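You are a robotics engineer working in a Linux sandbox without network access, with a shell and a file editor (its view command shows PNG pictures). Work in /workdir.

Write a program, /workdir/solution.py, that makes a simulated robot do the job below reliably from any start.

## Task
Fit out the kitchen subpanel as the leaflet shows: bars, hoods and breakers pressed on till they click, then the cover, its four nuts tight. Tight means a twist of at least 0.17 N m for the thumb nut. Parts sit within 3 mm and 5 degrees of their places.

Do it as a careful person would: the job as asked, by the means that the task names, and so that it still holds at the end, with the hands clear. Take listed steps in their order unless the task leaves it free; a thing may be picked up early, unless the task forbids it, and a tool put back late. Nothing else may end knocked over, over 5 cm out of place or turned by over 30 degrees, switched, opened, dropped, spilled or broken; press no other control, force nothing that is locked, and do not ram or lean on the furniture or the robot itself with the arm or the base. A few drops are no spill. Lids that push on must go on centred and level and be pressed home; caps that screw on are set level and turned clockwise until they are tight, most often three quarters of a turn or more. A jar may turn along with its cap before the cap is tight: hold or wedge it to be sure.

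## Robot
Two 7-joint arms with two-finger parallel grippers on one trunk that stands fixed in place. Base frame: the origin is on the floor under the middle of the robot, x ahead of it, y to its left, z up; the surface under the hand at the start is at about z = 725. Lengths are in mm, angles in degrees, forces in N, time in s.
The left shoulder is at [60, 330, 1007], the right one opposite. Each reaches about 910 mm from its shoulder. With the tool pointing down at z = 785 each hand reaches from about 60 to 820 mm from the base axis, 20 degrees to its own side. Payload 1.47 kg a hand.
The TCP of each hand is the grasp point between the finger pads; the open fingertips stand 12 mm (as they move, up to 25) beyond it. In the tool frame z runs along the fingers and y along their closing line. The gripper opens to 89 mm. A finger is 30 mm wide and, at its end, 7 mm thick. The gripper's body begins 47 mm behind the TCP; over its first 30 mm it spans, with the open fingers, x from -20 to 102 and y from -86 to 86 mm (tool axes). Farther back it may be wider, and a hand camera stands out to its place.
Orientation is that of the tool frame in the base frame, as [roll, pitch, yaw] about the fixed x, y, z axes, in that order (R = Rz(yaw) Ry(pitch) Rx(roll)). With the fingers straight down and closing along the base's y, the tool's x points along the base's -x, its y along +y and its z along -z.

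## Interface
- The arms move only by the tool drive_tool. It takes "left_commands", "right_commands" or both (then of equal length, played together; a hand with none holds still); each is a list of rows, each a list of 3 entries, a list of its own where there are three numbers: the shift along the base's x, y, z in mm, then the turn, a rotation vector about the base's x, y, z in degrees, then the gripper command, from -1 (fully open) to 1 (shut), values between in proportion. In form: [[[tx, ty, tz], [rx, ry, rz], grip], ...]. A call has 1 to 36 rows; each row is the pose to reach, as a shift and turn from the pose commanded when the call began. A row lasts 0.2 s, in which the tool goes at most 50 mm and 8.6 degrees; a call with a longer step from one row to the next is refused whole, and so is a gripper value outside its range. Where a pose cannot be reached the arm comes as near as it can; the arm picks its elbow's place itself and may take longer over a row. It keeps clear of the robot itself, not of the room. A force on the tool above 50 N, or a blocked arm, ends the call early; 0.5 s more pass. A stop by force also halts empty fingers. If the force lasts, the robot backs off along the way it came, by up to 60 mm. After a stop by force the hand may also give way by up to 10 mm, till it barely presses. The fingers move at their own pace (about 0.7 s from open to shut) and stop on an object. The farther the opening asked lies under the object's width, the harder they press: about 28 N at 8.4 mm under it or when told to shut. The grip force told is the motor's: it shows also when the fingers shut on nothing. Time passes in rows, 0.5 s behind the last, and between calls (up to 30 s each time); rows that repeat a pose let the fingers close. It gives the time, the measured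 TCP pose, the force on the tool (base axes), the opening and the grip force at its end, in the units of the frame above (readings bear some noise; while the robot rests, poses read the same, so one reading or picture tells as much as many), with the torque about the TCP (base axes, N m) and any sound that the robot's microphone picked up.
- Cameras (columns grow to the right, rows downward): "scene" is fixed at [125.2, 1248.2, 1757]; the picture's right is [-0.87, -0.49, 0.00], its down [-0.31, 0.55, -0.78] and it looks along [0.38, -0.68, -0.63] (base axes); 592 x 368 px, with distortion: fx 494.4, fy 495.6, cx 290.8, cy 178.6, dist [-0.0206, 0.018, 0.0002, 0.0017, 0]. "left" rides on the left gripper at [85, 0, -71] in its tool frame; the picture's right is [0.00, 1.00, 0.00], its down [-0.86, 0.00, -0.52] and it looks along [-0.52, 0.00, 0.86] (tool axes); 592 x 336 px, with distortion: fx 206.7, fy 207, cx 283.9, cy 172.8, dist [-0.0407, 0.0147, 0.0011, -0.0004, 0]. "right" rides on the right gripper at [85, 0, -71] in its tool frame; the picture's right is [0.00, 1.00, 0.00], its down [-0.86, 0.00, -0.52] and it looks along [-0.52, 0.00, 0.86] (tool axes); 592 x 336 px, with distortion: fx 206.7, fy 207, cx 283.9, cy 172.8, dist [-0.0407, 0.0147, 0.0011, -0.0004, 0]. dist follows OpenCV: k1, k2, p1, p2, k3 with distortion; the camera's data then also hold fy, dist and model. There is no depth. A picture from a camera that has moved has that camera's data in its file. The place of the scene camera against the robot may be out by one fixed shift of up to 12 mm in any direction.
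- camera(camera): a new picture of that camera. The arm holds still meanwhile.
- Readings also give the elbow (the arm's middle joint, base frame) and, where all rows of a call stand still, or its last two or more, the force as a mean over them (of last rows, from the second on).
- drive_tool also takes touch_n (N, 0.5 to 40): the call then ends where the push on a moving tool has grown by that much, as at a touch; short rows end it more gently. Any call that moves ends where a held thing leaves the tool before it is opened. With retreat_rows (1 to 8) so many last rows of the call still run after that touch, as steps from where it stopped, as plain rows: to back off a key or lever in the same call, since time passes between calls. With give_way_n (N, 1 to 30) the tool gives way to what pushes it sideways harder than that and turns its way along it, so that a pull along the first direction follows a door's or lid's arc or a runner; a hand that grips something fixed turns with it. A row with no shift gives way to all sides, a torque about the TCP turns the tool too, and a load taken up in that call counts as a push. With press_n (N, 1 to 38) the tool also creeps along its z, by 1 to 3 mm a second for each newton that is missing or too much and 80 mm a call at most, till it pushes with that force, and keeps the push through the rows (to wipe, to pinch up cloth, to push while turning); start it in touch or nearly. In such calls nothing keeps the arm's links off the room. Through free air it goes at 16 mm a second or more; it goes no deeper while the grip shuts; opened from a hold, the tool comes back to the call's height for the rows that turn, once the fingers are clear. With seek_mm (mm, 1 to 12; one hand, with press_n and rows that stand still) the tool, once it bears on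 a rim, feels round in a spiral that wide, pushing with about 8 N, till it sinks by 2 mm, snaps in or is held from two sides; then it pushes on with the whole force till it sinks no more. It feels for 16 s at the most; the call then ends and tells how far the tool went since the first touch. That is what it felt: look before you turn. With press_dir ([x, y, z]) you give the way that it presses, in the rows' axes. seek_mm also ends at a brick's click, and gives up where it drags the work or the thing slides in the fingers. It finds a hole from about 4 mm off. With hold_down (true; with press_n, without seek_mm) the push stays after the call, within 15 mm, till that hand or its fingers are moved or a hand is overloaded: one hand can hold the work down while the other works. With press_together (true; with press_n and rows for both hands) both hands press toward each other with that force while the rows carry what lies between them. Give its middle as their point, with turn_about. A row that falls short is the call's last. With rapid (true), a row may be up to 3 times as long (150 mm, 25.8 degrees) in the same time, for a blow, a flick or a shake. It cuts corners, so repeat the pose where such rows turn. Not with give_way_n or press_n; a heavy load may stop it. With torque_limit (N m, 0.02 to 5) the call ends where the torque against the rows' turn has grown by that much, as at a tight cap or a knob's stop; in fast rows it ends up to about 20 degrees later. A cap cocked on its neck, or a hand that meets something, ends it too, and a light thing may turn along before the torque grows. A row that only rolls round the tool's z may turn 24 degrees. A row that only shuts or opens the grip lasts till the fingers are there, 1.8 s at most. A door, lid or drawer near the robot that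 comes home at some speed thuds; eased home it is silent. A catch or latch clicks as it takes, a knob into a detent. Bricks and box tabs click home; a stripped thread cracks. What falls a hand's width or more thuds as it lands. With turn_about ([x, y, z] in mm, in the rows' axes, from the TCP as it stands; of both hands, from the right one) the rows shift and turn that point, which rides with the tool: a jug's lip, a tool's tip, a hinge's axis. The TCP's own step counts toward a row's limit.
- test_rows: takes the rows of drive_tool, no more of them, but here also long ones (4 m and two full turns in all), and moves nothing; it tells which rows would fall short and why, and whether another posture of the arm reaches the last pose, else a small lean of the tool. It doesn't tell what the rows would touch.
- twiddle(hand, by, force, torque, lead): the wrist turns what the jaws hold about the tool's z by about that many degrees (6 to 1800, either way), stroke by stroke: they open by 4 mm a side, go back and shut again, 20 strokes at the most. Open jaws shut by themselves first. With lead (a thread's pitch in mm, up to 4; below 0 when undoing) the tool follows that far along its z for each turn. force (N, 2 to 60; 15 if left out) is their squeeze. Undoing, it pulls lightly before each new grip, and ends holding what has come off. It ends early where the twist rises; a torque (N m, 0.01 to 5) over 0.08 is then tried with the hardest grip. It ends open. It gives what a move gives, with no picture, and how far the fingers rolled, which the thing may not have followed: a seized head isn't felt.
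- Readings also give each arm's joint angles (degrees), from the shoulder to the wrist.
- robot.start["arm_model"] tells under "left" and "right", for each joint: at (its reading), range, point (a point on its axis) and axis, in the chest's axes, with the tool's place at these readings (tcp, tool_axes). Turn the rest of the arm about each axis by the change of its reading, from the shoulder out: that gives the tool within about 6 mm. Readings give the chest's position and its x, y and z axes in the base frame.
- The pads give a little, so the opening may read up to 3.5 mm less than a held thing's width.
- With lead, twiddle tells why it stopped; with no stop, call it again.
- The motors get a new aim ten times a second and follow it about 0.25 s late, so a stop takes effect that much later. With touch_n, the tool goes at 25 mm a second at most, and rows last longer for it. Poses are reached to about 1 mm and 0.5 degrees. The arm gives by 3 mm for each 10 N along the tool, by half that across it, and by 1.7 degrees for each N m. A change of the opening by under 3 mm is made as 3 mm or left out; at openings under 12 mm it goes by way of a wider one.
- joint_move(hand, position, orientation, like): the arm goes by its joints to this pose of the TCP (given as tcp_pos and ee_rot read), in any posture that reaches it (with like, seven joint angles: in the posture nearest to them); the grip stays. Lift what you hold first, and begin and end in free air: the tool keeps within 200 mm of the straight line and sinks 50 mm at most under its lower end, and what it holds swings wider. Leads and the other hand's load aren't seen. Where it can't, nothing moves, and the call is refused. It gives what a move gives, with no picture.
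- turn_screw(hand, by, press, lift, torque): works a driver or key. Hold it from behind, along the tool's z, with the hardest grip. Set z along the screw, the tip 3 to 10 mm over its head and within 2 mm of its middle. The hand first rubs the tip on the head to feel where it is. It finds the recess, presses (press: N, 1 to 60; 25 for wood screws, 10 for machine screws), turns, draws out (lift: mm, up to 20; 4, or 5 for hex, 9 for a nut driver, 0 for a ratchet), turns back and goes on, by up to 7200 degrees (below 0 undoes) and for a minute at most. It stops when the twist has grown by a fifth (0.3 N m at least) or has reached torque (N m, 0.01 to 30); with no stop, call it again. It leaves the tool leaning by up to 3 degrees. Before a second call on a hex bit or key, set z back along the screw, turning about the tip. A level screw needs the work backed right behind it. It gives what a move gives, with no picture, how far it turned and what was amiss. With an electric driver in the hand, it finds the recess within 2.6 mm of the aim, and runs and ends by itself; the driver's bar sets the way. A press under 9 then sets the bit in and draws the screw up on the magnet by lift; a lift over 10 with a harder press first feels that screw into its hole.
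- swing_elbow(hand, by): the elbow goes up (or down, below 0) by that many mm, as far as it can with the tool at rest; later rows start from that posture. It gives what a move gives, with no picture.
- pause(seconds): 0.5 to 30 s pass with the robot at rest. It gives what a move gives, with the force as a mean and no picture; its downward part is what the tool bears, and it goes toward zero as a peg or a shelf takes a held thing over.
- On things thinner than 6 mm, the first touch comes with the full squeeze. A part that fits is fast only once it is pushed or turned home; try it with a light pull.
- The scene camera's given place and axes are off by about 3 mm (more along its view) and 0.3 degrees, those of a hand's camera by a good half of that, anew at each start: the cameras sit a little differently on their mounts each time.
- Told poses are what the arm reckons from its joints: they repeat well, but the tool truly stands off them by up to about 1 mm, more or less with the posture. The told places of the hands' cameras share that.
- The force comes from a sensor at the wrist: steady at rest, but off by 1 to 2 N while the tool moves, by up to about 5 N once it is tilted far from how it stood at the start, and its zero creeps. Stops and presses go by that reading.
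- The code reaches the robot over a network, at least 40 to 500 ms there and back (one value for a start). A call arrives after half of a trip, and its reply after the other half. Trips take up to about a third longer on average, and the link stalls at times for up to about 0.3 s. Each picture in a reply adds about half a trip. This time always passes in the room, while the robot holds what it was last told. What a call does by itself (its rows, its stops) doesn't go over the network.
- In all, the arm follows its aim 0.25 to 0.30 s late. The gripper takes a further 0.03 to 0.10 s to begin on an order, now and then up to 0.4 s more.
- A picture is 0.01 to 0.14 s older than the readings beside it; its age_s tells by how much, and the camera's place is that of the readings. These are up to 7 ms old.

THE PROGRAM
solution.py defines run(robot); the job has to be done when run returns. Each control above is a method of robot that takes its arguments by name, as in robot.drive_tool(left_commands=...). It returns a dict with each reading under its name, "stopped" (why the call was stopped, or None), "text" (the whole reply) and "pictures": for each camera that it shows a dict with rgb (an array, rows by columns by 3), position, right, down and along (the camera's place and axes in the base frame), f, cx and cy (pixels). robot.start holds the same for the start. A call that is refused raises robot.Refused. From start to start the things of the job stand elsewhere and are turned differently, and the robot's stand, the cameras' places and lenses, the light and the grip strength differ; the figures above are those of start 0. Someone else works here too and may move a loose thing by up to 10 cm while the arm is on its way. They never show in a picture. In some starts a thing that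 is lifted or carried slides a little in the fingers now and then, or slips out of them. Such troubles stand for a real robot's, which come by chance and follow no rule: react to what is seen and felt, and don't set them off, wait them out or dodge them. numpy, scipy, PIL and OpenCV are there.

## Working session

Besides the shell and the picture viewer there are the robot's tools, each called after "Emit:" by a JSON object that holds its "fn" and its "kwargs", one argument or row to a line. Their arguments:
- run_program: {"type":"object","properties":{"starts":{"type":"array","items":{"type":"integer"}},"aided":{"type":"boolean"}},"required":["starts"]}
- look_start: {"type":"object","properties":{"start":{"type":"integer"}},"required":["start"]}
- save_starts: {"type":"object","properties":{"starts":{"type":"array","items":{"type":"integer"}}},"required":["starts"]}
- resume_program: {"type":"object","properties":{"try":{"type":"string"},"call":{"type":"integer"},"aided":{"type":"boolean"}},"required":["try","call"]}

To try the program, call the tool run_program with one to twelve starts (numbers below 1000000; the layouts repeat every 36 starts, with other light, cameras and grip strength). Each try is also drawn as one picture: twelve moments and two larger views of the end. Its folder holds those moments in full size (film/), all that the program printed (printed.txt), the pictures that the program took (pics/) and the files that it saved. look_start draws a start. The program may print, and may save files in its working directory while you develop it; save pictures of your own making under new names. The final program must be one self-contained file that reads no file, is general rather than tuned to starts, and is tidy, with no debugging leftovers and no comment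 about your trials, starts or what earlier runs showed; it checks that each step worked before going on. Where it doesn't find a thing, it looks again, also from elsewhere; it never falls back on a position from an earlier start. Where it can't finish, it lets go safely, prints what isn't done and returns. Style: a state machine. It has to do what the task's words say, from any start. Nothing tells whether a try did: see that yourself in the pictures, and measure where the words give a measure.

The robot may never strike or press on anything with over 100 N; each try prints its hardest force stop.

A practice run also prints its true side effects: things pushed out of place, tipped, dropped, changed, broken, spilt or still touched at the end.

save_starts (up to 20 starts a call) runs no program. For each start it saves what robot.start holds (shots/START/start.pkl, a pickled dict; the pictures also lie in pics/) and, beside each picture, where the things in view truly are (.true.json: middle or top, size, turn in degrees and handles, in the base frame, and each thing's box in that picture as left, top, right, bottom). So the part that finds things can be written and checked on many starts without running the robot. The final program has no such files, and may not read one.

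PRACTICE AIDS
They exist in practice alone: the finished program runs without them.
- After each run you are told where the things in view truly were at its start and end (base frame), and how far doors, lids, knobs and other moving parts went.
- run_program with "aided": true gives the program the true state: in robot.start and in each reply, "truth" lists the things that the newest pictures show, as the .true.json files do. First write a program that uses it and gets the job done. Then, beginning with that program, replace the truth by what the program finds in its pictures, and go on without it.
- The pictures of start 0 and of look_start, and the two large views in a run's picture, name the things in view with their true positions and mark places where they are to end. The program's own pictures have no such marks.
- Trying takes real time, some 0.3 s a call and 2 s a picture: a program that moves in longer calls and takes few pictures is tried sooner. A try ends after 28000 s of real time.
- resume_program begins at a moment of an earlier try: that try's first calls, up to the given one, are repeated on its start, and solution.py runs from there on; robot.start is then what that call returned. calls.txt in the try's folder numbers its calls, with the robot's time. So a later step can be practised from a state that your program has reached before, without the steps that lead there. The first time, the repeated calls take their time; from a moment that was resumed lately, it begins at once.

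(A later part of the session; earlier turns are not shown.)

Emit:
{"fn": "run_program", "kwargs": {
  "starts": [154,155,156,157,158,159,160,161,162,163,164,165]
}}

```text
start 154: the program ran to its end; ended at 1515 s after 496 calls; force stops 0; side effects: none; picture: runs/045_start154/film.png
truly, at the start (base frame, mm): subpanel enclosure middle [655.0, 210.0, 764.0], turned -90.0 degrees; panel cover middle [645.0, 648.0, 739.0], turned 179.0 degrees; neutral bar middle [481.0, -181.0, 734.0], turned -172.0 degrees; ground bar middle [504.0, 425.0, 734.0], turned -165.0 degrees; lug hood middle [466.0, 179.0, 734.0], turned 51.0 degrees; lug hood middle [421.0, -108.0, 734.0], turned 140.0 degrees; double breaker middle [656.0, -138.0, 750.0], turned -167.0 degrees; ground fault breaker middle [503.0, 66.0, 737.0], turned -155.0 degrees; single breaker middle [612.0, -27.0, 737.0], turned 100.0 degrees; single breaker middle [735.0, -263.0, 737.0], turned -18.0 degrees; ground fault breaker middle [486.0, -36.0, 737.0], turned 115.0 degrees; single breaker middle [784.0, -89.0, 737.0], turned -34.0 degrees; single breaker middle [627.0, -302.0, 737.0], turned 30.0 degrees; thumb nut middle [485.0, 289.0, 733.0], turned -134.0 degrees; thumb nut middle [431.0, 280.0, 733.0], turned -3.0 degrees; thumb nut middle [444.0, 66.0, 733.0], turned 61.0 degrees
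truly, at the end (base frame, mm): subpanel enclosure middle [626.0, 222.0, 764.0], turned -90.0 degrees; panel cover middle [626.0, 222.0, 802.0], turned -90.0 degrees; double breaker middle [592.0, 275.0, 775.0], turned -90.0 degrees; ground fault breaker middle [591.0, 161.0, 775.0], turned -90.0 degrees; single breaker middle [591.0, 186.0, 775.0], turned -90.0 degrees; single breaker middle [591.0, 135.0, 775.0], turned -90.0 degrees; ground fault breaker middle [591.0, 237.0, 775.0], turned -90.0 degrees; single breaker middle [591.0, 110.0, 775.0], turned -90.0 degrees; single breaker middle [591.0, 211.0, 775.0], turned -90.0 degrees; thumb nut middle [715.0, 364.0, 798.0], turned -149.0 degrees; thumb nut middle [713.0, 78.0, 798.0], turned -45.0 degrees; thumb nut middle [539.0, 366.0, 798.0], turned 73.0 degrees; thumb nut middle [537.0, 80.0, 798.0], turned 165.0 degrees
The subpanel is fitted out.

start 155: the program ran to its end; ended at 1569 s after 456 calls; force stops 0; side effects: none; picture: runs/045_start155/film.png
truly, at the start (base frame, mm): subpanel enclosure middle [655.0, 260.0, 764.0], turned -90.0 degrees; panel cover middle [638.0, 627.0, 739.0], turned 167.0 degrees; neutral bar middle [489.0, 168.0, 736.0], turned -88.0 degrees; ground bar middle [497.0, 346.0, 736.0], turned -98.0 degrees; lug hood middle [503.0, 275.0, 734.0], turned -173.0 degrees; lug hood middle [757.0, 36.0, 734.0], turned 72.0 degrees; double breaker middle [658.0, -122.0, 750.0], turned -152.0 degrees; ground fault breaker middle [541.0, 20.0, 737.0], turned 99.0 degrees; single breaker middle [827.0, -42.0, 737.0], turned -52.0 degrees; single breaker middle [657.0, -6.0, 737.0], turned 84.0 degrees; ground fault breaker middle [764.0, -149.0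, 737.0], turned 54.0 degrees; single breaker middle [547.0, -144.0, 737.0], turned -161.0 degrees; single breaker middle [425.0, 90.0, 737.0], turned -152.0 degrees; thumb nut middle [491.0, 420.0, 733.0], turned -113.0 degrees; thumb nut middle [427.0, 345.0, 733.0], turned -144.0 degrees; thumb nut middle [433.0, 199.0, 733.0], turned 96.0 degrees
truly, at the end (base frame, mm): subpanel enclosure middle [640.0, 259.0, 764.0], turned -90.0 degrees; panel cover middle [639.0, 259.0, 802.0], turned -90.0 degrees; double breaker middle [605.0, 311.0, 775.0], turned -90.0 degrees; ground fault breaker middle [605.0, 273.0, 775.0], turned -90.0 degrees; single breaker middle [605.0, 146.0, 775.0], turned -90.0 degrees; single breaker middle [605.0, 172.0, 775.0], turned -90.0 degrees; ground fault breaker middle [605.0, 197.0, 775.0], turned -90.0 degrees; single breaker middle [605.0, 248.0, 775.0], turned -90.0 degrees; single breaker middle [605.0, 222.0, 775.0], turned -90.0 degrees; thumb nut middle [551.0, 402.0, 798.0], turned -146.0 degrees; thumb nut middle [727.0, 402.0, 798.0], turned -157.0 degrees; thumb nut middle [728.0, 116.0, 798.0], turned 73.0 degrees; thumb nut middle [552.0, 116.0, 798.0], turned -53.0 degrees
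The subpanel is fitted out.

start 156: the program ran to its end; ended at 1449 s after 742 calls; force stops 0; side effects: none; picture: runs/045_start156/film.png
truly, at the start (base frame, mm): subpanel enclosure middle [663.0, 119.0, 764.0], turned -89.0 degrees; panel cover middle [599.0, 494.0, 739.0], turned -61.0 degrees; neutral bar middle [520.0, 20.0, 734.0], turned -90.0 degrees; ground bar middle [519.0, 240.0, 736.0], turned -98.0 degrees; lug hood middle [596.0, -77.0, 734.0], turned 24.0 degrees; lug hood middle [430.0, -201.0, 734.0], turned 81.0 degrees; double breaker middle [781.0, -224.0, 750.0], turned 95.0 degrees; ground fault breaker middle [507.0, -287.0, 737.0], turned 53.0 degrees; single breaker middle [579.0, -172.0, 737.0], turned 148.0 degrees; single breaker middle [743.0, -379.0, 737.0], turned -86.0 degrees; ground fault breaker middle [680.0, -112.0, 737.0], turned -13.0 degrees; single breaker middle [622.0, -288.0, 737.0], turned -87.0 degrees; single breaker middle [563.0, -381.0, 737.0], turned 81.0 degrees; thumb nut middle [445.0, 178.0, 733.0], turned -138.0 degrees; thumb nut middle [428.0, -33.0, 733.0], turned 96.0 degrees; thumb nut middle [437.0, -150.0, 733.0], turned -26.0 degrees
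truly, at the end (base frame, mm): subpanel enclosure middle [614.0, 92.0, 764.0], turned -88.0 degrees; panel cover middle [615.0, 93.0, 802.0], turned -88.0 degrees; double breaker middle [577.0, 144.0, 775.0], turned -88.0 degrees; ground fault breaker middle [578.0, 106.0, 775.0], turned -88.0 degrees; single breaker middle [580.0, 55.0, 775.0], turned -88.0 degrees; single breaker middle [582.0, 4.0, 775.0], turned -88.0 degrees; ground fault breaker middle [581.0, 29.0, 775.0], turned -88.0 degrees; single breaker middle [579.0, 80.0, 775.0], turned -88.0 degrees; single breaker middle [583.0, -21.0, 775.0], turned -88.0 degrees; thumb nut middle [445.0, 178.0, 733.0], turned -138.0 degrees; thumb nut middle [428.0, -33.0, 733.0], turned 96.0 degrees; thumb nut middle [437.0, -150.0, 733.0], turned -26.0 degrees
Setback in pick: something is in the way at the enclosure
Setback in pick: something is in the way at the enclosure
Setback in pick: something is in the way at the enclosure
Setback in pick: something is in the way at the enclosure
Setback in pick: something is in the way at the enclosure
Setback in pick: something is in the way at the enclosure
Setback in pick: something is in the way at the enclosure
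Setback in pick: something is in the way at the enclosure
Setback in pick: something is in the way at the enclosure
Setback in pick: something is in the way at the enclosure
Not done: nut, nut, nut, nut

start 157: the program ran to its end; ended at 1670 s after 511 calls; force stops 0; side effects: none; picture: runs/045_start157/film.png
truly, at the start (base frame, mm): subpanel enclosure middle [688.0, 121.0, 764.0], turned -90.0 degrees; panel cover middle [611.0, 503.0, 739.0], turned -145.0 degrees; neutral bar middle [534.0, 16.0, 736.0], turned -99.0 degrees; ground bar middle [530.0, 207.0, 736.0], turned -106.0 degrees; lug hood middle [401.0, -76.0, 734.0], turned 92.0 degrees; lug hood middle [544.0, -73.0, 734.0], turned 24.0 degrees; double breaker middle [891.0, -275.0, 750.0], turned -32.0 degrees; ground fault breaker middle [408.0, 3.0, 737.0], turned -113.0 degrees; single breaker middle [582.0, -366.0, 737.0], turned 119.0 degrees; single breaker middle [773.0, -240.0, 737.0], turned 82.0 degrees; ground fault breaker middle [660.0, -107.0, 737.0], turned 65.0 degrees; single breaker middle [464.0, -211.0, 737.0], turned -31.0 degrees; single breaker middle [587.0, -269.0, 737.0], turned -151.0 degrees; thumb nut middle [455.0, 256.0, 733.0], turned 7.0 degrees; thumb nut middle [450.0, 168.0, 733.0], turned 2.0 degrees; thumb nut middle [469.0, -88.0, 733.0], turned 171.0 degrees
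truly, at the end (base frame, mm): subpanel enclosure middle [591.0, 123.0, 764.0], turned -90.0 degrees; panel cover middle [591.0, 122.0, 802.0], turned -90.0 degrees; double breaker middle [557.0, 176.0, 774.0], turned -90.0 degrees; ground fault breaker middle [556.0, 61.0, 775.0], turned -90.0 degrees; single breaker middle [556.0, 87.0, 775.0], turned -90.0 degrees; single breaker middle [556.0, 10.0, 775.0], turned -90.0 degrees; ground fault breaker middle [556.0, 138.0, 774.0], turned -90.0 degrees; single breaker middle [556.0, 112.0, 774.0], turned -91.0 degrees; single breaker middle [556.0, 36.0, 775.0], turned -90.0 degrees; thumb nut middle [503.0, -20.0, 798.0], turned -53.0 degrees; thumb nut middle [679.0, -21.0, 798.0], turned -161.0 degrees; thumb nut middle [504.0, 266.0, 798.0], turned -124.0 degrees; thumb nut middle [680.0, 265.0, 798.0], turned 166.0 degrees
The subpanel is fitted out.

start 158: the program ran to its end; ended at 1708 s after 491 calls; force stops 0; side effects: none; picture: runs/045_start158/film.png
truly, at the start (base frame, mm): subpanel enclosure middle [685.0, 222.0, 764.0], turned -93.0 degrees; panel cover middle [605.0, 602.0, 739.0], turned 6.0 degrees; neutral bar middle [471.0, -20.0, 734.0], turned -23.0 degrees; ground bar middle [532.0, 325.0, 734.0], turned -101.0 degrees; lug hood middle [463.0, 322.0, 734.0], turned 133.0 degrees; lug hood middle [458.0, -104.0, 734.0], turned 83.0 degrees; double breaker middle [714.0, -20.0, 750.0], turned 108.0 degrees; ground fault breaker middle [539.0, -124.0, 737.0], turned 58.0 degrees; single breaker middle [595.0, 0.0, 737.0], turned 145.0 degrees; single breaker middle [736.0, -137.0, 737.0], turned -173.0 degrees; ground fault breaker middle [523.0, -305.0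, 737.0], turned 68.0 degrees; single breaker middle [642.0, -294.0, 737.0], turned -103.0 degrees; single breaker middle [484.0, 129.0, 737.0], turned 130.0 degrees; thumb nut middle [499.0, 420.0, 733.0], turned -150.0 degrees; thumb nut middle [448.0, 433.0, 733.0], turned -135.0 degrees; thumb nut middle [499.0, 210.0, 733.0], turned 31.0 degrees
truly, at the end (base frame, mm): subpanel enclosure middle [638.0, 237.0, 764.0], turned -93.0 degrees; panel cover middle [638.0, 237.0, 802.0], turned -93.0 degrees; double breaker middle [606.0, 292.0, 775.0], turned -93.0 degrees; ground fault breaker middle [604.0, 254.0, 775.0], turned -93.0 degrees; single breaker middle [598.0, 152.0, 775.0], turned -93.0 degrees; single breaker middle [601.0, 203.0, 775.0], turned -93.0 degrees; ground fault breaker middle [599.0, 178.0, 775.0], turned -93.0 degrees; single breaker middle [603.0, 228.0, 775.0], turned -93.0 degrees; single breaker middle [596.0, 127.0, 775.0], turned -93.0 degrees; thumb nut middle [717.0, 89.0, 798.0], turned -130.0 degrees; thumb nut middle [559.0, 385.0, 798.0], turned -171.0 degrees; thumb nut middle [735.0, 374.0, 798.0], turned 15.0 degrees; thumb nut middle [542.0, 100.0, 798.0], turned 154.0 degrees
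The subpanel is fitted out.

start 159: the program ran to its end; ended at 1668 s after 582 calls; force stops 0; side effects: none; picture: runs/045_start159/film.png
truly, at the start (base frame, mm): subpanel enclosure middle [739.0, 162.0, 764.0], turned -100.0 degrees; panel cover middle [655.0, 592.0, 739.0], turned 7.0 degrees; neutral bar middle [617.0, -86.0, 734.0], turned 109.0 degrees; ground bar middle [554.0, 210.0, 736.0], turned -82.0 degrees; lug hood middle [619.0, 424.0, 734.0], turned -40.0 degrees; lug hood middle [510.0, 233.0, 734.0], turned 98.0 degrees; double breaker middle [558.0, -311.0, 750.0], turned -168.0 degrees; ground fault breaker middle [509.0, -205.0, 737.0], turned -151.0 degrees; single breaker middle [489.0, -106.0, 737.0], turned 39.0 degrees; single breaker middle [839.0, -67.0, 737.0], turned 35.0 degrees; ground fault breaker middle [729.0, -93.0, 737.0], turned 7.0 degrees; single breaker middle [675.0, -354.0, 737.0], turned -13.0 degrees; single breaker middle [770.0, -235.0, 737.0], turned 154.0 degrees; thumb nut middle [551.0, 360.0, 733.0], turned 110.0 degrees; thumb nut middle [480.0, 402.0, 733.0], turned -121.0 degrees; thumb nut middle [515.0, 69.0, 733.0], turned -44.0 degrees
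truly, at the end (base frame, mm): subpanel enclosure middle [614.0, 152.0, 764.0], turned -97.0 degrees; panel cover middle [613.0, 153.0, 802.0], turned -98.0 degrees; double breaker middle [586.0, 209.0, 775.0], turned -97.0 degrees; ground fault breaker middle [571.0, 96.0, 775.0], turned -97.0 degrees; single breaker middle [578.0, 146.0, 775.0], turned -97.0 degrees; single breaker middle [564.0, 45.0, 775.0], turned -97.0 degrees; ground fault breaker middle [581.0, 171.0, 775.0], turned -98.0 degrees; single breaker middle [574.0, 121.0, 775.0], turned -98.0 degrees; single breaker middle [568.0, 70.0, 775.0], turned -97.0 degrees; thumb nut middle [720.0, 283.0, 798.0], turned 3.0 degrees; thumb nut middle [545.0, 305.0, 798.0], turned -142.0 degrees; thumb nut middle [508.0, 22.0, 798.0], turned -26.0 degrees; thumb nut middle [682.0, -1.0, 798.0], turned 94.0 degrees
Setback in pick: the fingers missed the neutral bar
Setback in pick: something is in the way at the enclosure
The subpanel is fitted out.

start 160: the program ran to its end; ended at 1575 s after 483 calls; force stops 0; side effects: none; picture: runs/045_start160/film.png
truly, at the start (base frame, mm): subpanel enclosure middle [676.0, 225.0, 764.0], turned -86.0 degrees; panel cover middle [607.0, 611.0, 739.0], turned 116.0 degrees; neutral bar middle [499.0, 17.0, 734.0], turned 167.0 degrees; ground bar middle [519.0, 302.0, 734.0], turned 111.0 degrees; lug hood middle [504.0, 78.0, 734.0], turned -32.0 degrees; lug hood middle [439.0, -51.0, 734.0], turned 77.0 degrees; double breaker middle [681.0, -278.0, 750.0], turned 12.0 degrees; ground fault breaker middle [618.0, -173.0, 737.0], turned -152.0 degrees; single breaker middle [492.0, -148.0, 737.0], turned 70.0 degrees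; single breaker middle [836.0, -45.0, 737.0], turned -119.0 degrees; ground fault breaker middle [650.0, -32.0, 737.0], turned -24.0 degrees; single breaker middle [459.0, -311.0, 737.0], turned 63.0 degrees; single breaker middle [791.0, -175.0, 737.0], turned -63.0 degrees; thumb nut middle [505.0, 385.0, 733.0], turned -174.0 degrees; thumb nut middle [474.0, 207.0, 733.0], turned -156.0 degrees; thumb nut middle [524.0, 225.0, 733.0], turned 77.0 degrees
truly, at the end (base frame, mm): subpanel enclosure middle [632.0, 247.0, 764.0], turned -88.0 degrees; panel cover middle [631.0, 247.0, 802.0], turned -88.0 degrees; double breaker middle [595.0, 298.0, 775.0], turned -88.0 degrees; ground fault breaker middle [596.0, 260.0, 775.0], turned -88.0 degrees; single breaker middle [597.0, 235.0, 775.0], turned -88.0 degrees; single breaker middle [600.0, 159.0, 775.0], turned -88.0 degrees; ground fault breaker middle [599.0, 184.0, 775.0], turned -87.0 degrees; single breaker middle [598.0, 209.0, 775.0], turned -88.0 degrees; single breaker middle [601.0, 133.0, 775.0], turned -88.0 degrees; thumb nut middle [725.0, 108.0, 798.0], turned 151.0 degrees; thumb nut middle [714.0, 393.0, 798.0], turned 167.0 degrees; thumb nut middle [549.0, 101.0, 798.0], turned 39.0 degrees; thumb nut middle [538.0, 386.0, 798.0], turned 165.0 degrees
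The subpanel is fitted out.

start 161: the program ran to its end; ended at 2206 s after 834 calls; force stops 0; side effects: none; picture: runs/045_start161/film.png
truly, at the start (base frame, mm): subpanel enclosure middle [663.0, 191.0, 764.0], turned -92.0 degrees; panel cover middle [638.0, 543.0, 739.0], turned 93.0 degrees; neutral bar middle [481.0, -67.0, 734.0], turned 47.0 degrees; ground bar middle [519.0, 237.0, 736.0], turned -93.0 degrees; lug hood middle [491.0, 386.0, 734.0], turned 40.0 degrees; lug hood middle [517.0, 143.0, 734.0], turned -164.0 degrees; double breaker middle [676.0, -302.0, 750.0], turned 48.0 degrees; ground fault breaker middle [585.0, -135.0, 758.0], turned -94.0 degrees; single breaker middle [546.0, -318.0, 737.0], turned -135.0 degrees; single breaker middle [699.0, -45.0, 737.0], turned 146.0 degrees; ground fault breaker middle [581.0, -63.0, 737.0], turned -57.0 degrees; single breaker middle [795.0, -188.0, 737.0], turned 99.0 degrees; single breaker middle [647.0, -196.0, 737.0], turned -48.0 degrees; thumb nut middle [417.0, 384.0, 733.0], turned 124.0 degrees; thumb nut middle [502.0, 15.0, 733.0], turned -36.0 degrees; thumb nut middle [460.0, 224.0, 733.0], turned -159.0 degrees
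truly, at the end (base frame, mm): subpanel enclosure middle [619.0, 198.0, 764.0], turned -92.0 degrees; panel cover middle [619.0, 199.0, 802.0], turned -92.0 degrees; double breaker middle [585.0, 252.0, 775.0], turned -92.0 degrees; ground fault breaker middle [584.0, 214.0, 775.0], turned -92.0 degrees; single breaker middle [583.0, 189.0, 775.0], turned -92.0 degrees; single breaker middle [580.0, 113.0, 775.0], turned -92.0 degrees; ground fault breaker middle [581.0, 138.0, 775.0], turned -92.0 degrees; single breaker middle [579.0, 87.0, 775.0], turned -92.0 degrees; single breaker middle [582.0, 163.0, 775.0], turned -92.0 degrees; thumb nut middle [712.0, 338.0, 798.0], turned 96.0 degrees; thumb nut middle [525.0, 59.0, 798.0], turned -99.0 degrees; thumb nut middle [701.0, 52.0, 798.0], turned -162.0 degrees; thumb nut middle [536.0, 345.0, 798.0], turned 166.0 degrees
Setback in hand_over: the neutral bar doesn't sit in the fingers as it should
Setback in hand_over: the neutral bar doesn't sit in the other hand as it should
Setback in hand_over: the neutral bar slipped out
Setback in insert: the ground fault breaker slipped out
Setback in pick: the fingers missed the ground fault breaker
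Setback in insert: the ground fault breaker slipped out
Setback in hand_over: the ground fault breaker slipped out
Setback in hand_over: the single breaker slipped out
The subpanel is fitted out.

start 162: the program ran to its end; ended at 1966 s after 651 calls; force stops 0; side effects: none; picture: runs/045_start162/film.png
truly, at the start (base frame, mm): subpanel enclosure middle [655.0, 110.0, 764.0], turned -90.0 degrees; panel cover middle [583.0, 523.0, 739.0], turned -137.0 degrees; neutral bar middle [537.0, -300.0, 734.0], turned -31.0 degrees; ground bar middle [456.0, 126.0, 734.0], turned -165.0 degrees; lug hood middle [450.0, -97.0, 734.0], turned -139.0 degrees; lug hood middle [505.0, 243.0, 734.0], turned 16.0 degrees; double breaker middle [720.0, -145.0, 750.0], turned -139.0 degrees; ground fault breaker middle [427.0, -251.0, 737.0], turned -128.0 degrees; single breaker middle [511.0, -129.0, 737.0], turned -156.0 degrees; single breaker middle [665.0, -251.0, 737.0], turned 144.0 degrees; ground fault breaker middle [611.0, -121.0, 737.0], turned -42.0 degrees; single breaker middle [727.0, -375.0, 737.0], turned 49.0 degrees; single breaker middle [818.0, -257.0, 737.0], turned 53.0 degrees; thumb nut middle [617.0, 304.0, 733.0], turned 25.0 degrees; thumb nut middle [440.0, 288.0, 733.0], turned -145.0 degrees; thumb nut middle [516.0, 73.0, 733.0], turned -14.0 degrees
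truly, at the end (base frame, mm): subpanel enclosure middle [614.0, 94.0, 764.0], turned -90.0 degrees; panel cover middle [613.0, 93.0, 802.0], turned -90.0 degrees; double breaker middle [579.0, 147.0, 775.0], turned -90.0 degrees; ground fault breaker middle [579.0, 109.0, 775.0], turned -90.0 degrees; single breaker middle [579.0, 7.0, 775.0], turned -90.0 degrees; single breaker middle [579.0, 83.0, 775.0], turned -90.0 degrees; ground fault breaker middle [579.0, 32.0, 775.0], turned -90.0 degrees; single breaker middle [579.0, 58.0, 775.0], turned -90.0 degrees; single breaker middle [579.0, -18.0, 775.0], turned -90.0 degrees; thumb nut middle [526.0, -49.0, 798.0], turned -121.0 degrees; thumb nut middle [702.0, 237.0, 798.0], turned -157.0 degrees; thumb nut middle [702.0, -49.0, 798.0], turned 19.0 degrees; thumb nut middle [526.0, 237.0, 798.0], turned -134.0 degrees
Setback in insert: the double breaker slipped out
Setback in pick: something is in the way at the ground fault breaker
The subpanel is fitted out.

start 163: the program ran to its end; ended at 1918 s after 645 calls; force stops 0; side effects: none; picture: runs/045_start163/film.png
truly, at the start (base frame, mm): subpanel enclosure middle [732.0, 116.0, 764.0], turned -90.0 degrees; panel cover middle [641.0, 489.0, 739.0], turned -110.0 degrees; neutral bar middle [482.0, -62.0, 734.0], turned 92.0 degrees; ground bar middle [562.0, 239.0, 734.0], turned -148.0 degrees; lug hood middle [577.0, 51.0, 734.0], turned -9.0 degrees; lug hood middle [539.0, -96.0, 734.0], turned 103.0 degrees; double breaker middle [738.0, -182.0, 750.0], turned -57.0 degrees; ground fault breaker middle [771.0, -352.0, 737.0], turned 79.0 degrees; single breaker middle [875.0, -270.0, 737.0], turned -55.0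 degrees; single breaker middle [871.0, -120.0, 737.0], turned 38.0 degrees; ground fault breaker middle [579.0, -164.0, 737.0], turned 129.0 degrees; single breaker middle [628.0, -248.0, 758.0], turned -83.0 degrees; single breaker middle [597.0, -363.0, 737.0], turned 108.0 degrees; thumb nut middle [570.0, -15.0, 733.0], turned 78.0 degrees; thumb nut middle [499.0, 117.0, 733.0], turned -127.0 degrees; thumb nut middle [552.0, 95.0, 733.0], turned -9.0 degrees
truly, at the end (base frame, mm): subpanel enclosure middle [614.0, 93.0, 764.0], turned -90.0 degrees; panel cover middle [614.0, 94.0, 802.0], turned -90.0 degrees; double breaker middle [579.0, 146.0, 775.0], turned -90.0 degrees; ground fault breaker middle [579.0, 32.0, 775.0], turned -90.0 degrees; single breaker middle [580.0, -19.0, 774.0], turned -89.0 degrees; single breaker middle [579.0, 6.0, 775.0], turned -90.0 degrees; ground fault breaker middle [579.0, 108.0, 775.0], turned -89.0 degrees; single breaker middle [579.0, 82.0, 775.0], turned -90.0 degrees; single breaker middle [579.0, 57.0, 775.0], turned -90.0 degrees; thumb nut middle [527.0, -50.0, 798.0], turned 43.0 degrees; thumb nut middle [701.0, 237.0, 798.0], turned -3.0 degrees; thumb nut middle [525.0, 236.0, 798.0], turned 51.0 degrees; thumb nut middle [703.0, -49.0, 798.0], turned 4.0 degrees
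Setback in insert: the single breaker slipped out
Setback in hand_over: the single breaker slipped out
Setback in pick: the fingers missed the nut
The subpanel is fitted out.

start 164: the program ran to its end; ended at 1396 s after 452 calls; force stops 0; side effects: none; picture: runs/045_start164/film.png
truly, at the start (base frame, mm): subpanel enclosure middle [685.0, 293.0, 764.0], turned -95.0 degrees; panel cover middle [624.0, 700.0, 739.0], turned 170.0 degrees; neutral bar middle [487.0, 261.0, 734.0], turned 2.0 degrees; ground bar middle [518.0, 461.0, 734.0], turned -132.0 degrees; lug hood middle [592.0, 88.0, 734.0], turned 95.0 degrees; lug hood middle [542.0, 37.0, 734.0], turned 55.0 degrees; double breaker middle [468.0, 115.0, 750.0], turned -23.0 degrees; ground fault breaker middle [623.0, -39.0, 737.0], turned 46.0 degrees; single breaker middle [744.0, -227.0, 737.0], turned 142.0 degrees; single breaker middle [483.0, -96.0, 737.0], turned 91.0 degrees; ground fault breaker middle [459.0, 1.0, 737.0], turned 94.0 degrees; single breaker middle [557.0, -265.0, 737.0], turned 152.0 degrees; single breaker middle [628.0, -125.0, 758.0], turned -74.0 degrees; thumb nut middle [478.0, 529.0, 733.0], turned 97.0 degrees; thumb nut middle [472.0, 334.0, 733.0], turned -175.0 degrees; thumb nut middle [708.0, 42.0, 733.0], turned 131.0 degrees
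truly, at the end (base frame, mm): subpanel enclosure middle [650.0, 294.0, 764.0], turned -95.0 degrees; panel cover middle [650.0, 295.0, 802.0], turned -95.0 degrees; double breaker middle [620.0, 350.0, 775.0], turned -95.0 degrees; ground fault breaker middle [610.0, 236.0, 775.0], turned -95.0 degrees; single breaker middle [605.0, 186.0, 775.0], turned -95.0 degrees; single breaker middle [615.0, 287.0, 775.0], turned -95.0 degrees; ground fault breaker middle [617.0, 312.0, 775.0], turned -95.0 degrees; single breaker middle [608.0, 211.0, 775.0], turned -95.0 degrees; single breaker middle [612.0, 262.0, 775.0], turned -95.0 degrees; thumb nut middle [576.0, 445.0, 798.0], turned 76.0 degrees; thumb nut middle [550.0, 160.0, 798.0], turned 166.0 degrees; thumb nut middle [751.0, 429.0, 798.0], turned 139.0 degrees
The subpanel is fitted out.

start 165: the program ran to its end; ended at 1821 s after 588 calls; force stops 0; side effects: none; picture: runs/045_start165/film.png
truly, at the start (base frame, mm): subpanel enclosure middle [674.0, 111.0, 764.0], turned -94.0 degrees; panel cover middle [583.0, 526.0, 739.0], turned -98.0 degrees; neutral bar middle [472.0, 99.0, 734.0], turned 116.0 degrees; ground bar middle [645.0, 322.0, 734.0], turned -2.0 degrees; lug hood middle [474.0, -106.0, 734.0], turned 124.0 degrees; lug hood middle [436.0, -17.0, 734.0], turned 139.0 degrees; double breaker middle [780.0, -338.0, 750.0], turned 46.0 degrees; ground fault breaker middle [506.0, -296.0, 737.0], turned -135.0 degrees; single breaker middle [606.0, -408.0, 737.0], turned -31.0 degrees; single breaker middle [596.0, -169.0, 737.0], turned -115.0 degrees; ground fault breaker middle [492.0, -405.0, 737.0], turned -28.0 degrees; single breaker middle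 [609.0, -281.0, 737.0], turned 49.0 degrees; single breaker middle [730.0, -153.0, 737.0], turned -161.0 degrees; thumb nut middle [481.0, 309.0, 733.0], turned 136.0 degrees; thumb nut middle [424.0, 238.0, 733.0], turned 66.0 degrees; thumb nut middle [475.0, -182.0, 733.0], turned -137.0 degrees
truly, at the end (base frame, mm): subpanel enclosure middle [622.0, 85.0, 764.0], turned -91.0 degrees; panel cover middle [621.0, 84.0, 802.0], turned -91.0 degrees; double breaker middle [588.0, 138.0, 775.0], turned -91.0 degrees; ground fault breaker middle [587.0, 100.0, 775.0], turned -91.0 degrees; single breaker middle [586.0, -2.0, 775.0], turned -91.0 degrees; single breaker middle [587.0, 74.0, 775.0], turned -91.0 degrees; ground fault breaker middle [586.0, 23.0, 775.0], turned -91.0 degrees; single breaker middle [586.0, 49.0, 775.0], turned -91.0 degrees; single breaker middle [585.0, -27.0, 775.0], turned -91.0 degrees; thumb nut middle [532.0, -57.0, 798.0], turned 94.0 degrees; thumb nut middle [708.0, -60.0, 798.0], turned 49.0 degrees; thumb nut middle [536.0, 229.0, 798.0], turned -123.0 degrees; thumb nut middle [712.0, 226.0, 798.0], turned 123.0 degrees
Setback in insert: the cover slipped out
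Setback in insert: the nut slipped out
The subpanel is fitted out.
```

```bash
cd /workdir && ls runs/045_start156 runs/045_start156/film && ls runs/045_start156/pics | tail -20 && wc -l runs/045_start156/calls.txt && tail -150 runs/045_start156/calls.txt | cut -c1-220 | head -80
```

```text
runs/045_start156:
calls.txt
film
film.png
pics
printed.txt
solution.py

runs/045_start156/film:
00_0s.png
01_38s.png
02_104s.png
03_151s.png
04_239s.png
05_339s.png
06_533s.png
07_734s.png
08_907s.png
09_1058s.png
10_1305s.png
11_1449s.png
777_right.json
777_right.png
779_right.json
779_right.png
781_right.json
781_right.png
785_left.json
785_left.png
787_left.json
787_left.png
789_left.json
789_left.png
791_left.json
791_left.png
793_left.json
793_left.png
795_left.json
795_left.png
800_left.json
800_left.png
742 runs/045_start156/calls.txt
593 1193.1 s camera
594 1195.6 s drive_tool
595 1195.9 s camera
596 1198.4 s drive_tool
597 1198.6 s camera
598 1201.9 s drive_tool
599 1203.7 s joint_move
600 1205.7 s drive_tool
601 1206.0 s camera
602 1208.5 s drive_tool
603 1208.7 s camera
604 1211.0 s drive_tool
605 1211.2 s camera
606 1213.7 s drive_tool
607 1214.0 s camera
608 1216.6 s drive_tool
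609 1216.8 s camera
610 1219.3 s drive_tool
611 1219.6 s camera
612 1225.4 s drive_tool
613 1228.0 s joint_move
614 1228.3 s test_rows
615 1231.9 s drive_tool
616 1232.1 s camera
617 1234.3 s drive_tool
618 1235.7 s drive_tool
619 1237.3 s joint_move
620 1238.3 s joint_move
621 1240.3 s drive_tool
622 1240.6 s camera
623 1243.1 s drive_tool
624 1243.3 s camera
625 1245.8 s drive_tool
626 1246.0 s camera
627 1248.6 s drive_tool
628 1248.8 s camera
629 1252.1 s drive_tool
630 1253.9 s joint_move
631 1256.0 s drive_tool
632 1256.3 s camera
633 1258.8 s drive_tool
634 1259.0 s camera
635 1261.3 s drive_tool
636 1261.5 s camera
637 1264.1 s drive_tool
638 1264.3 s camera
639 1266.8 s drive_tool
640 1267.0 s camera
641 1269.5 s drive_tool
642 1269.8 s camera
643 1275.9 s drive_tool
644 1278.5 s joint_move
645 1278.8 s test_rows
646 1282.6 s drive_tool
647 1282.8 s camera
648 1284.9 s drive_tool
649 1286.3 s drive_tool
650 1290.6 s joint_move
651 1291.6 s joint_move
652 1293.6 s drive_tool
653 1293.8 s camera
654 1296.3 s drive_tool
655 1296.6 s camera
656 1299.1 s drive_tool
657 1299.3 s camera
658 1301.8 s drive_tool
659 1302.0 s camera
660 1305.4 s drive_tool
661 1307.2 s joint_move
662 1309.2 s drive_tool
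663 1309.4 s camera
664 1312.0 s drive_tool
665 1312.2 s camera
666 1314.5 s drive_tool
667 1314.7 s camera
668 1317.4 s drive_tool
669 1317.6 s camera
670 1320.1 s drive_tool
671 1320.3 s camera
672 1322.9 s drive_tool
```

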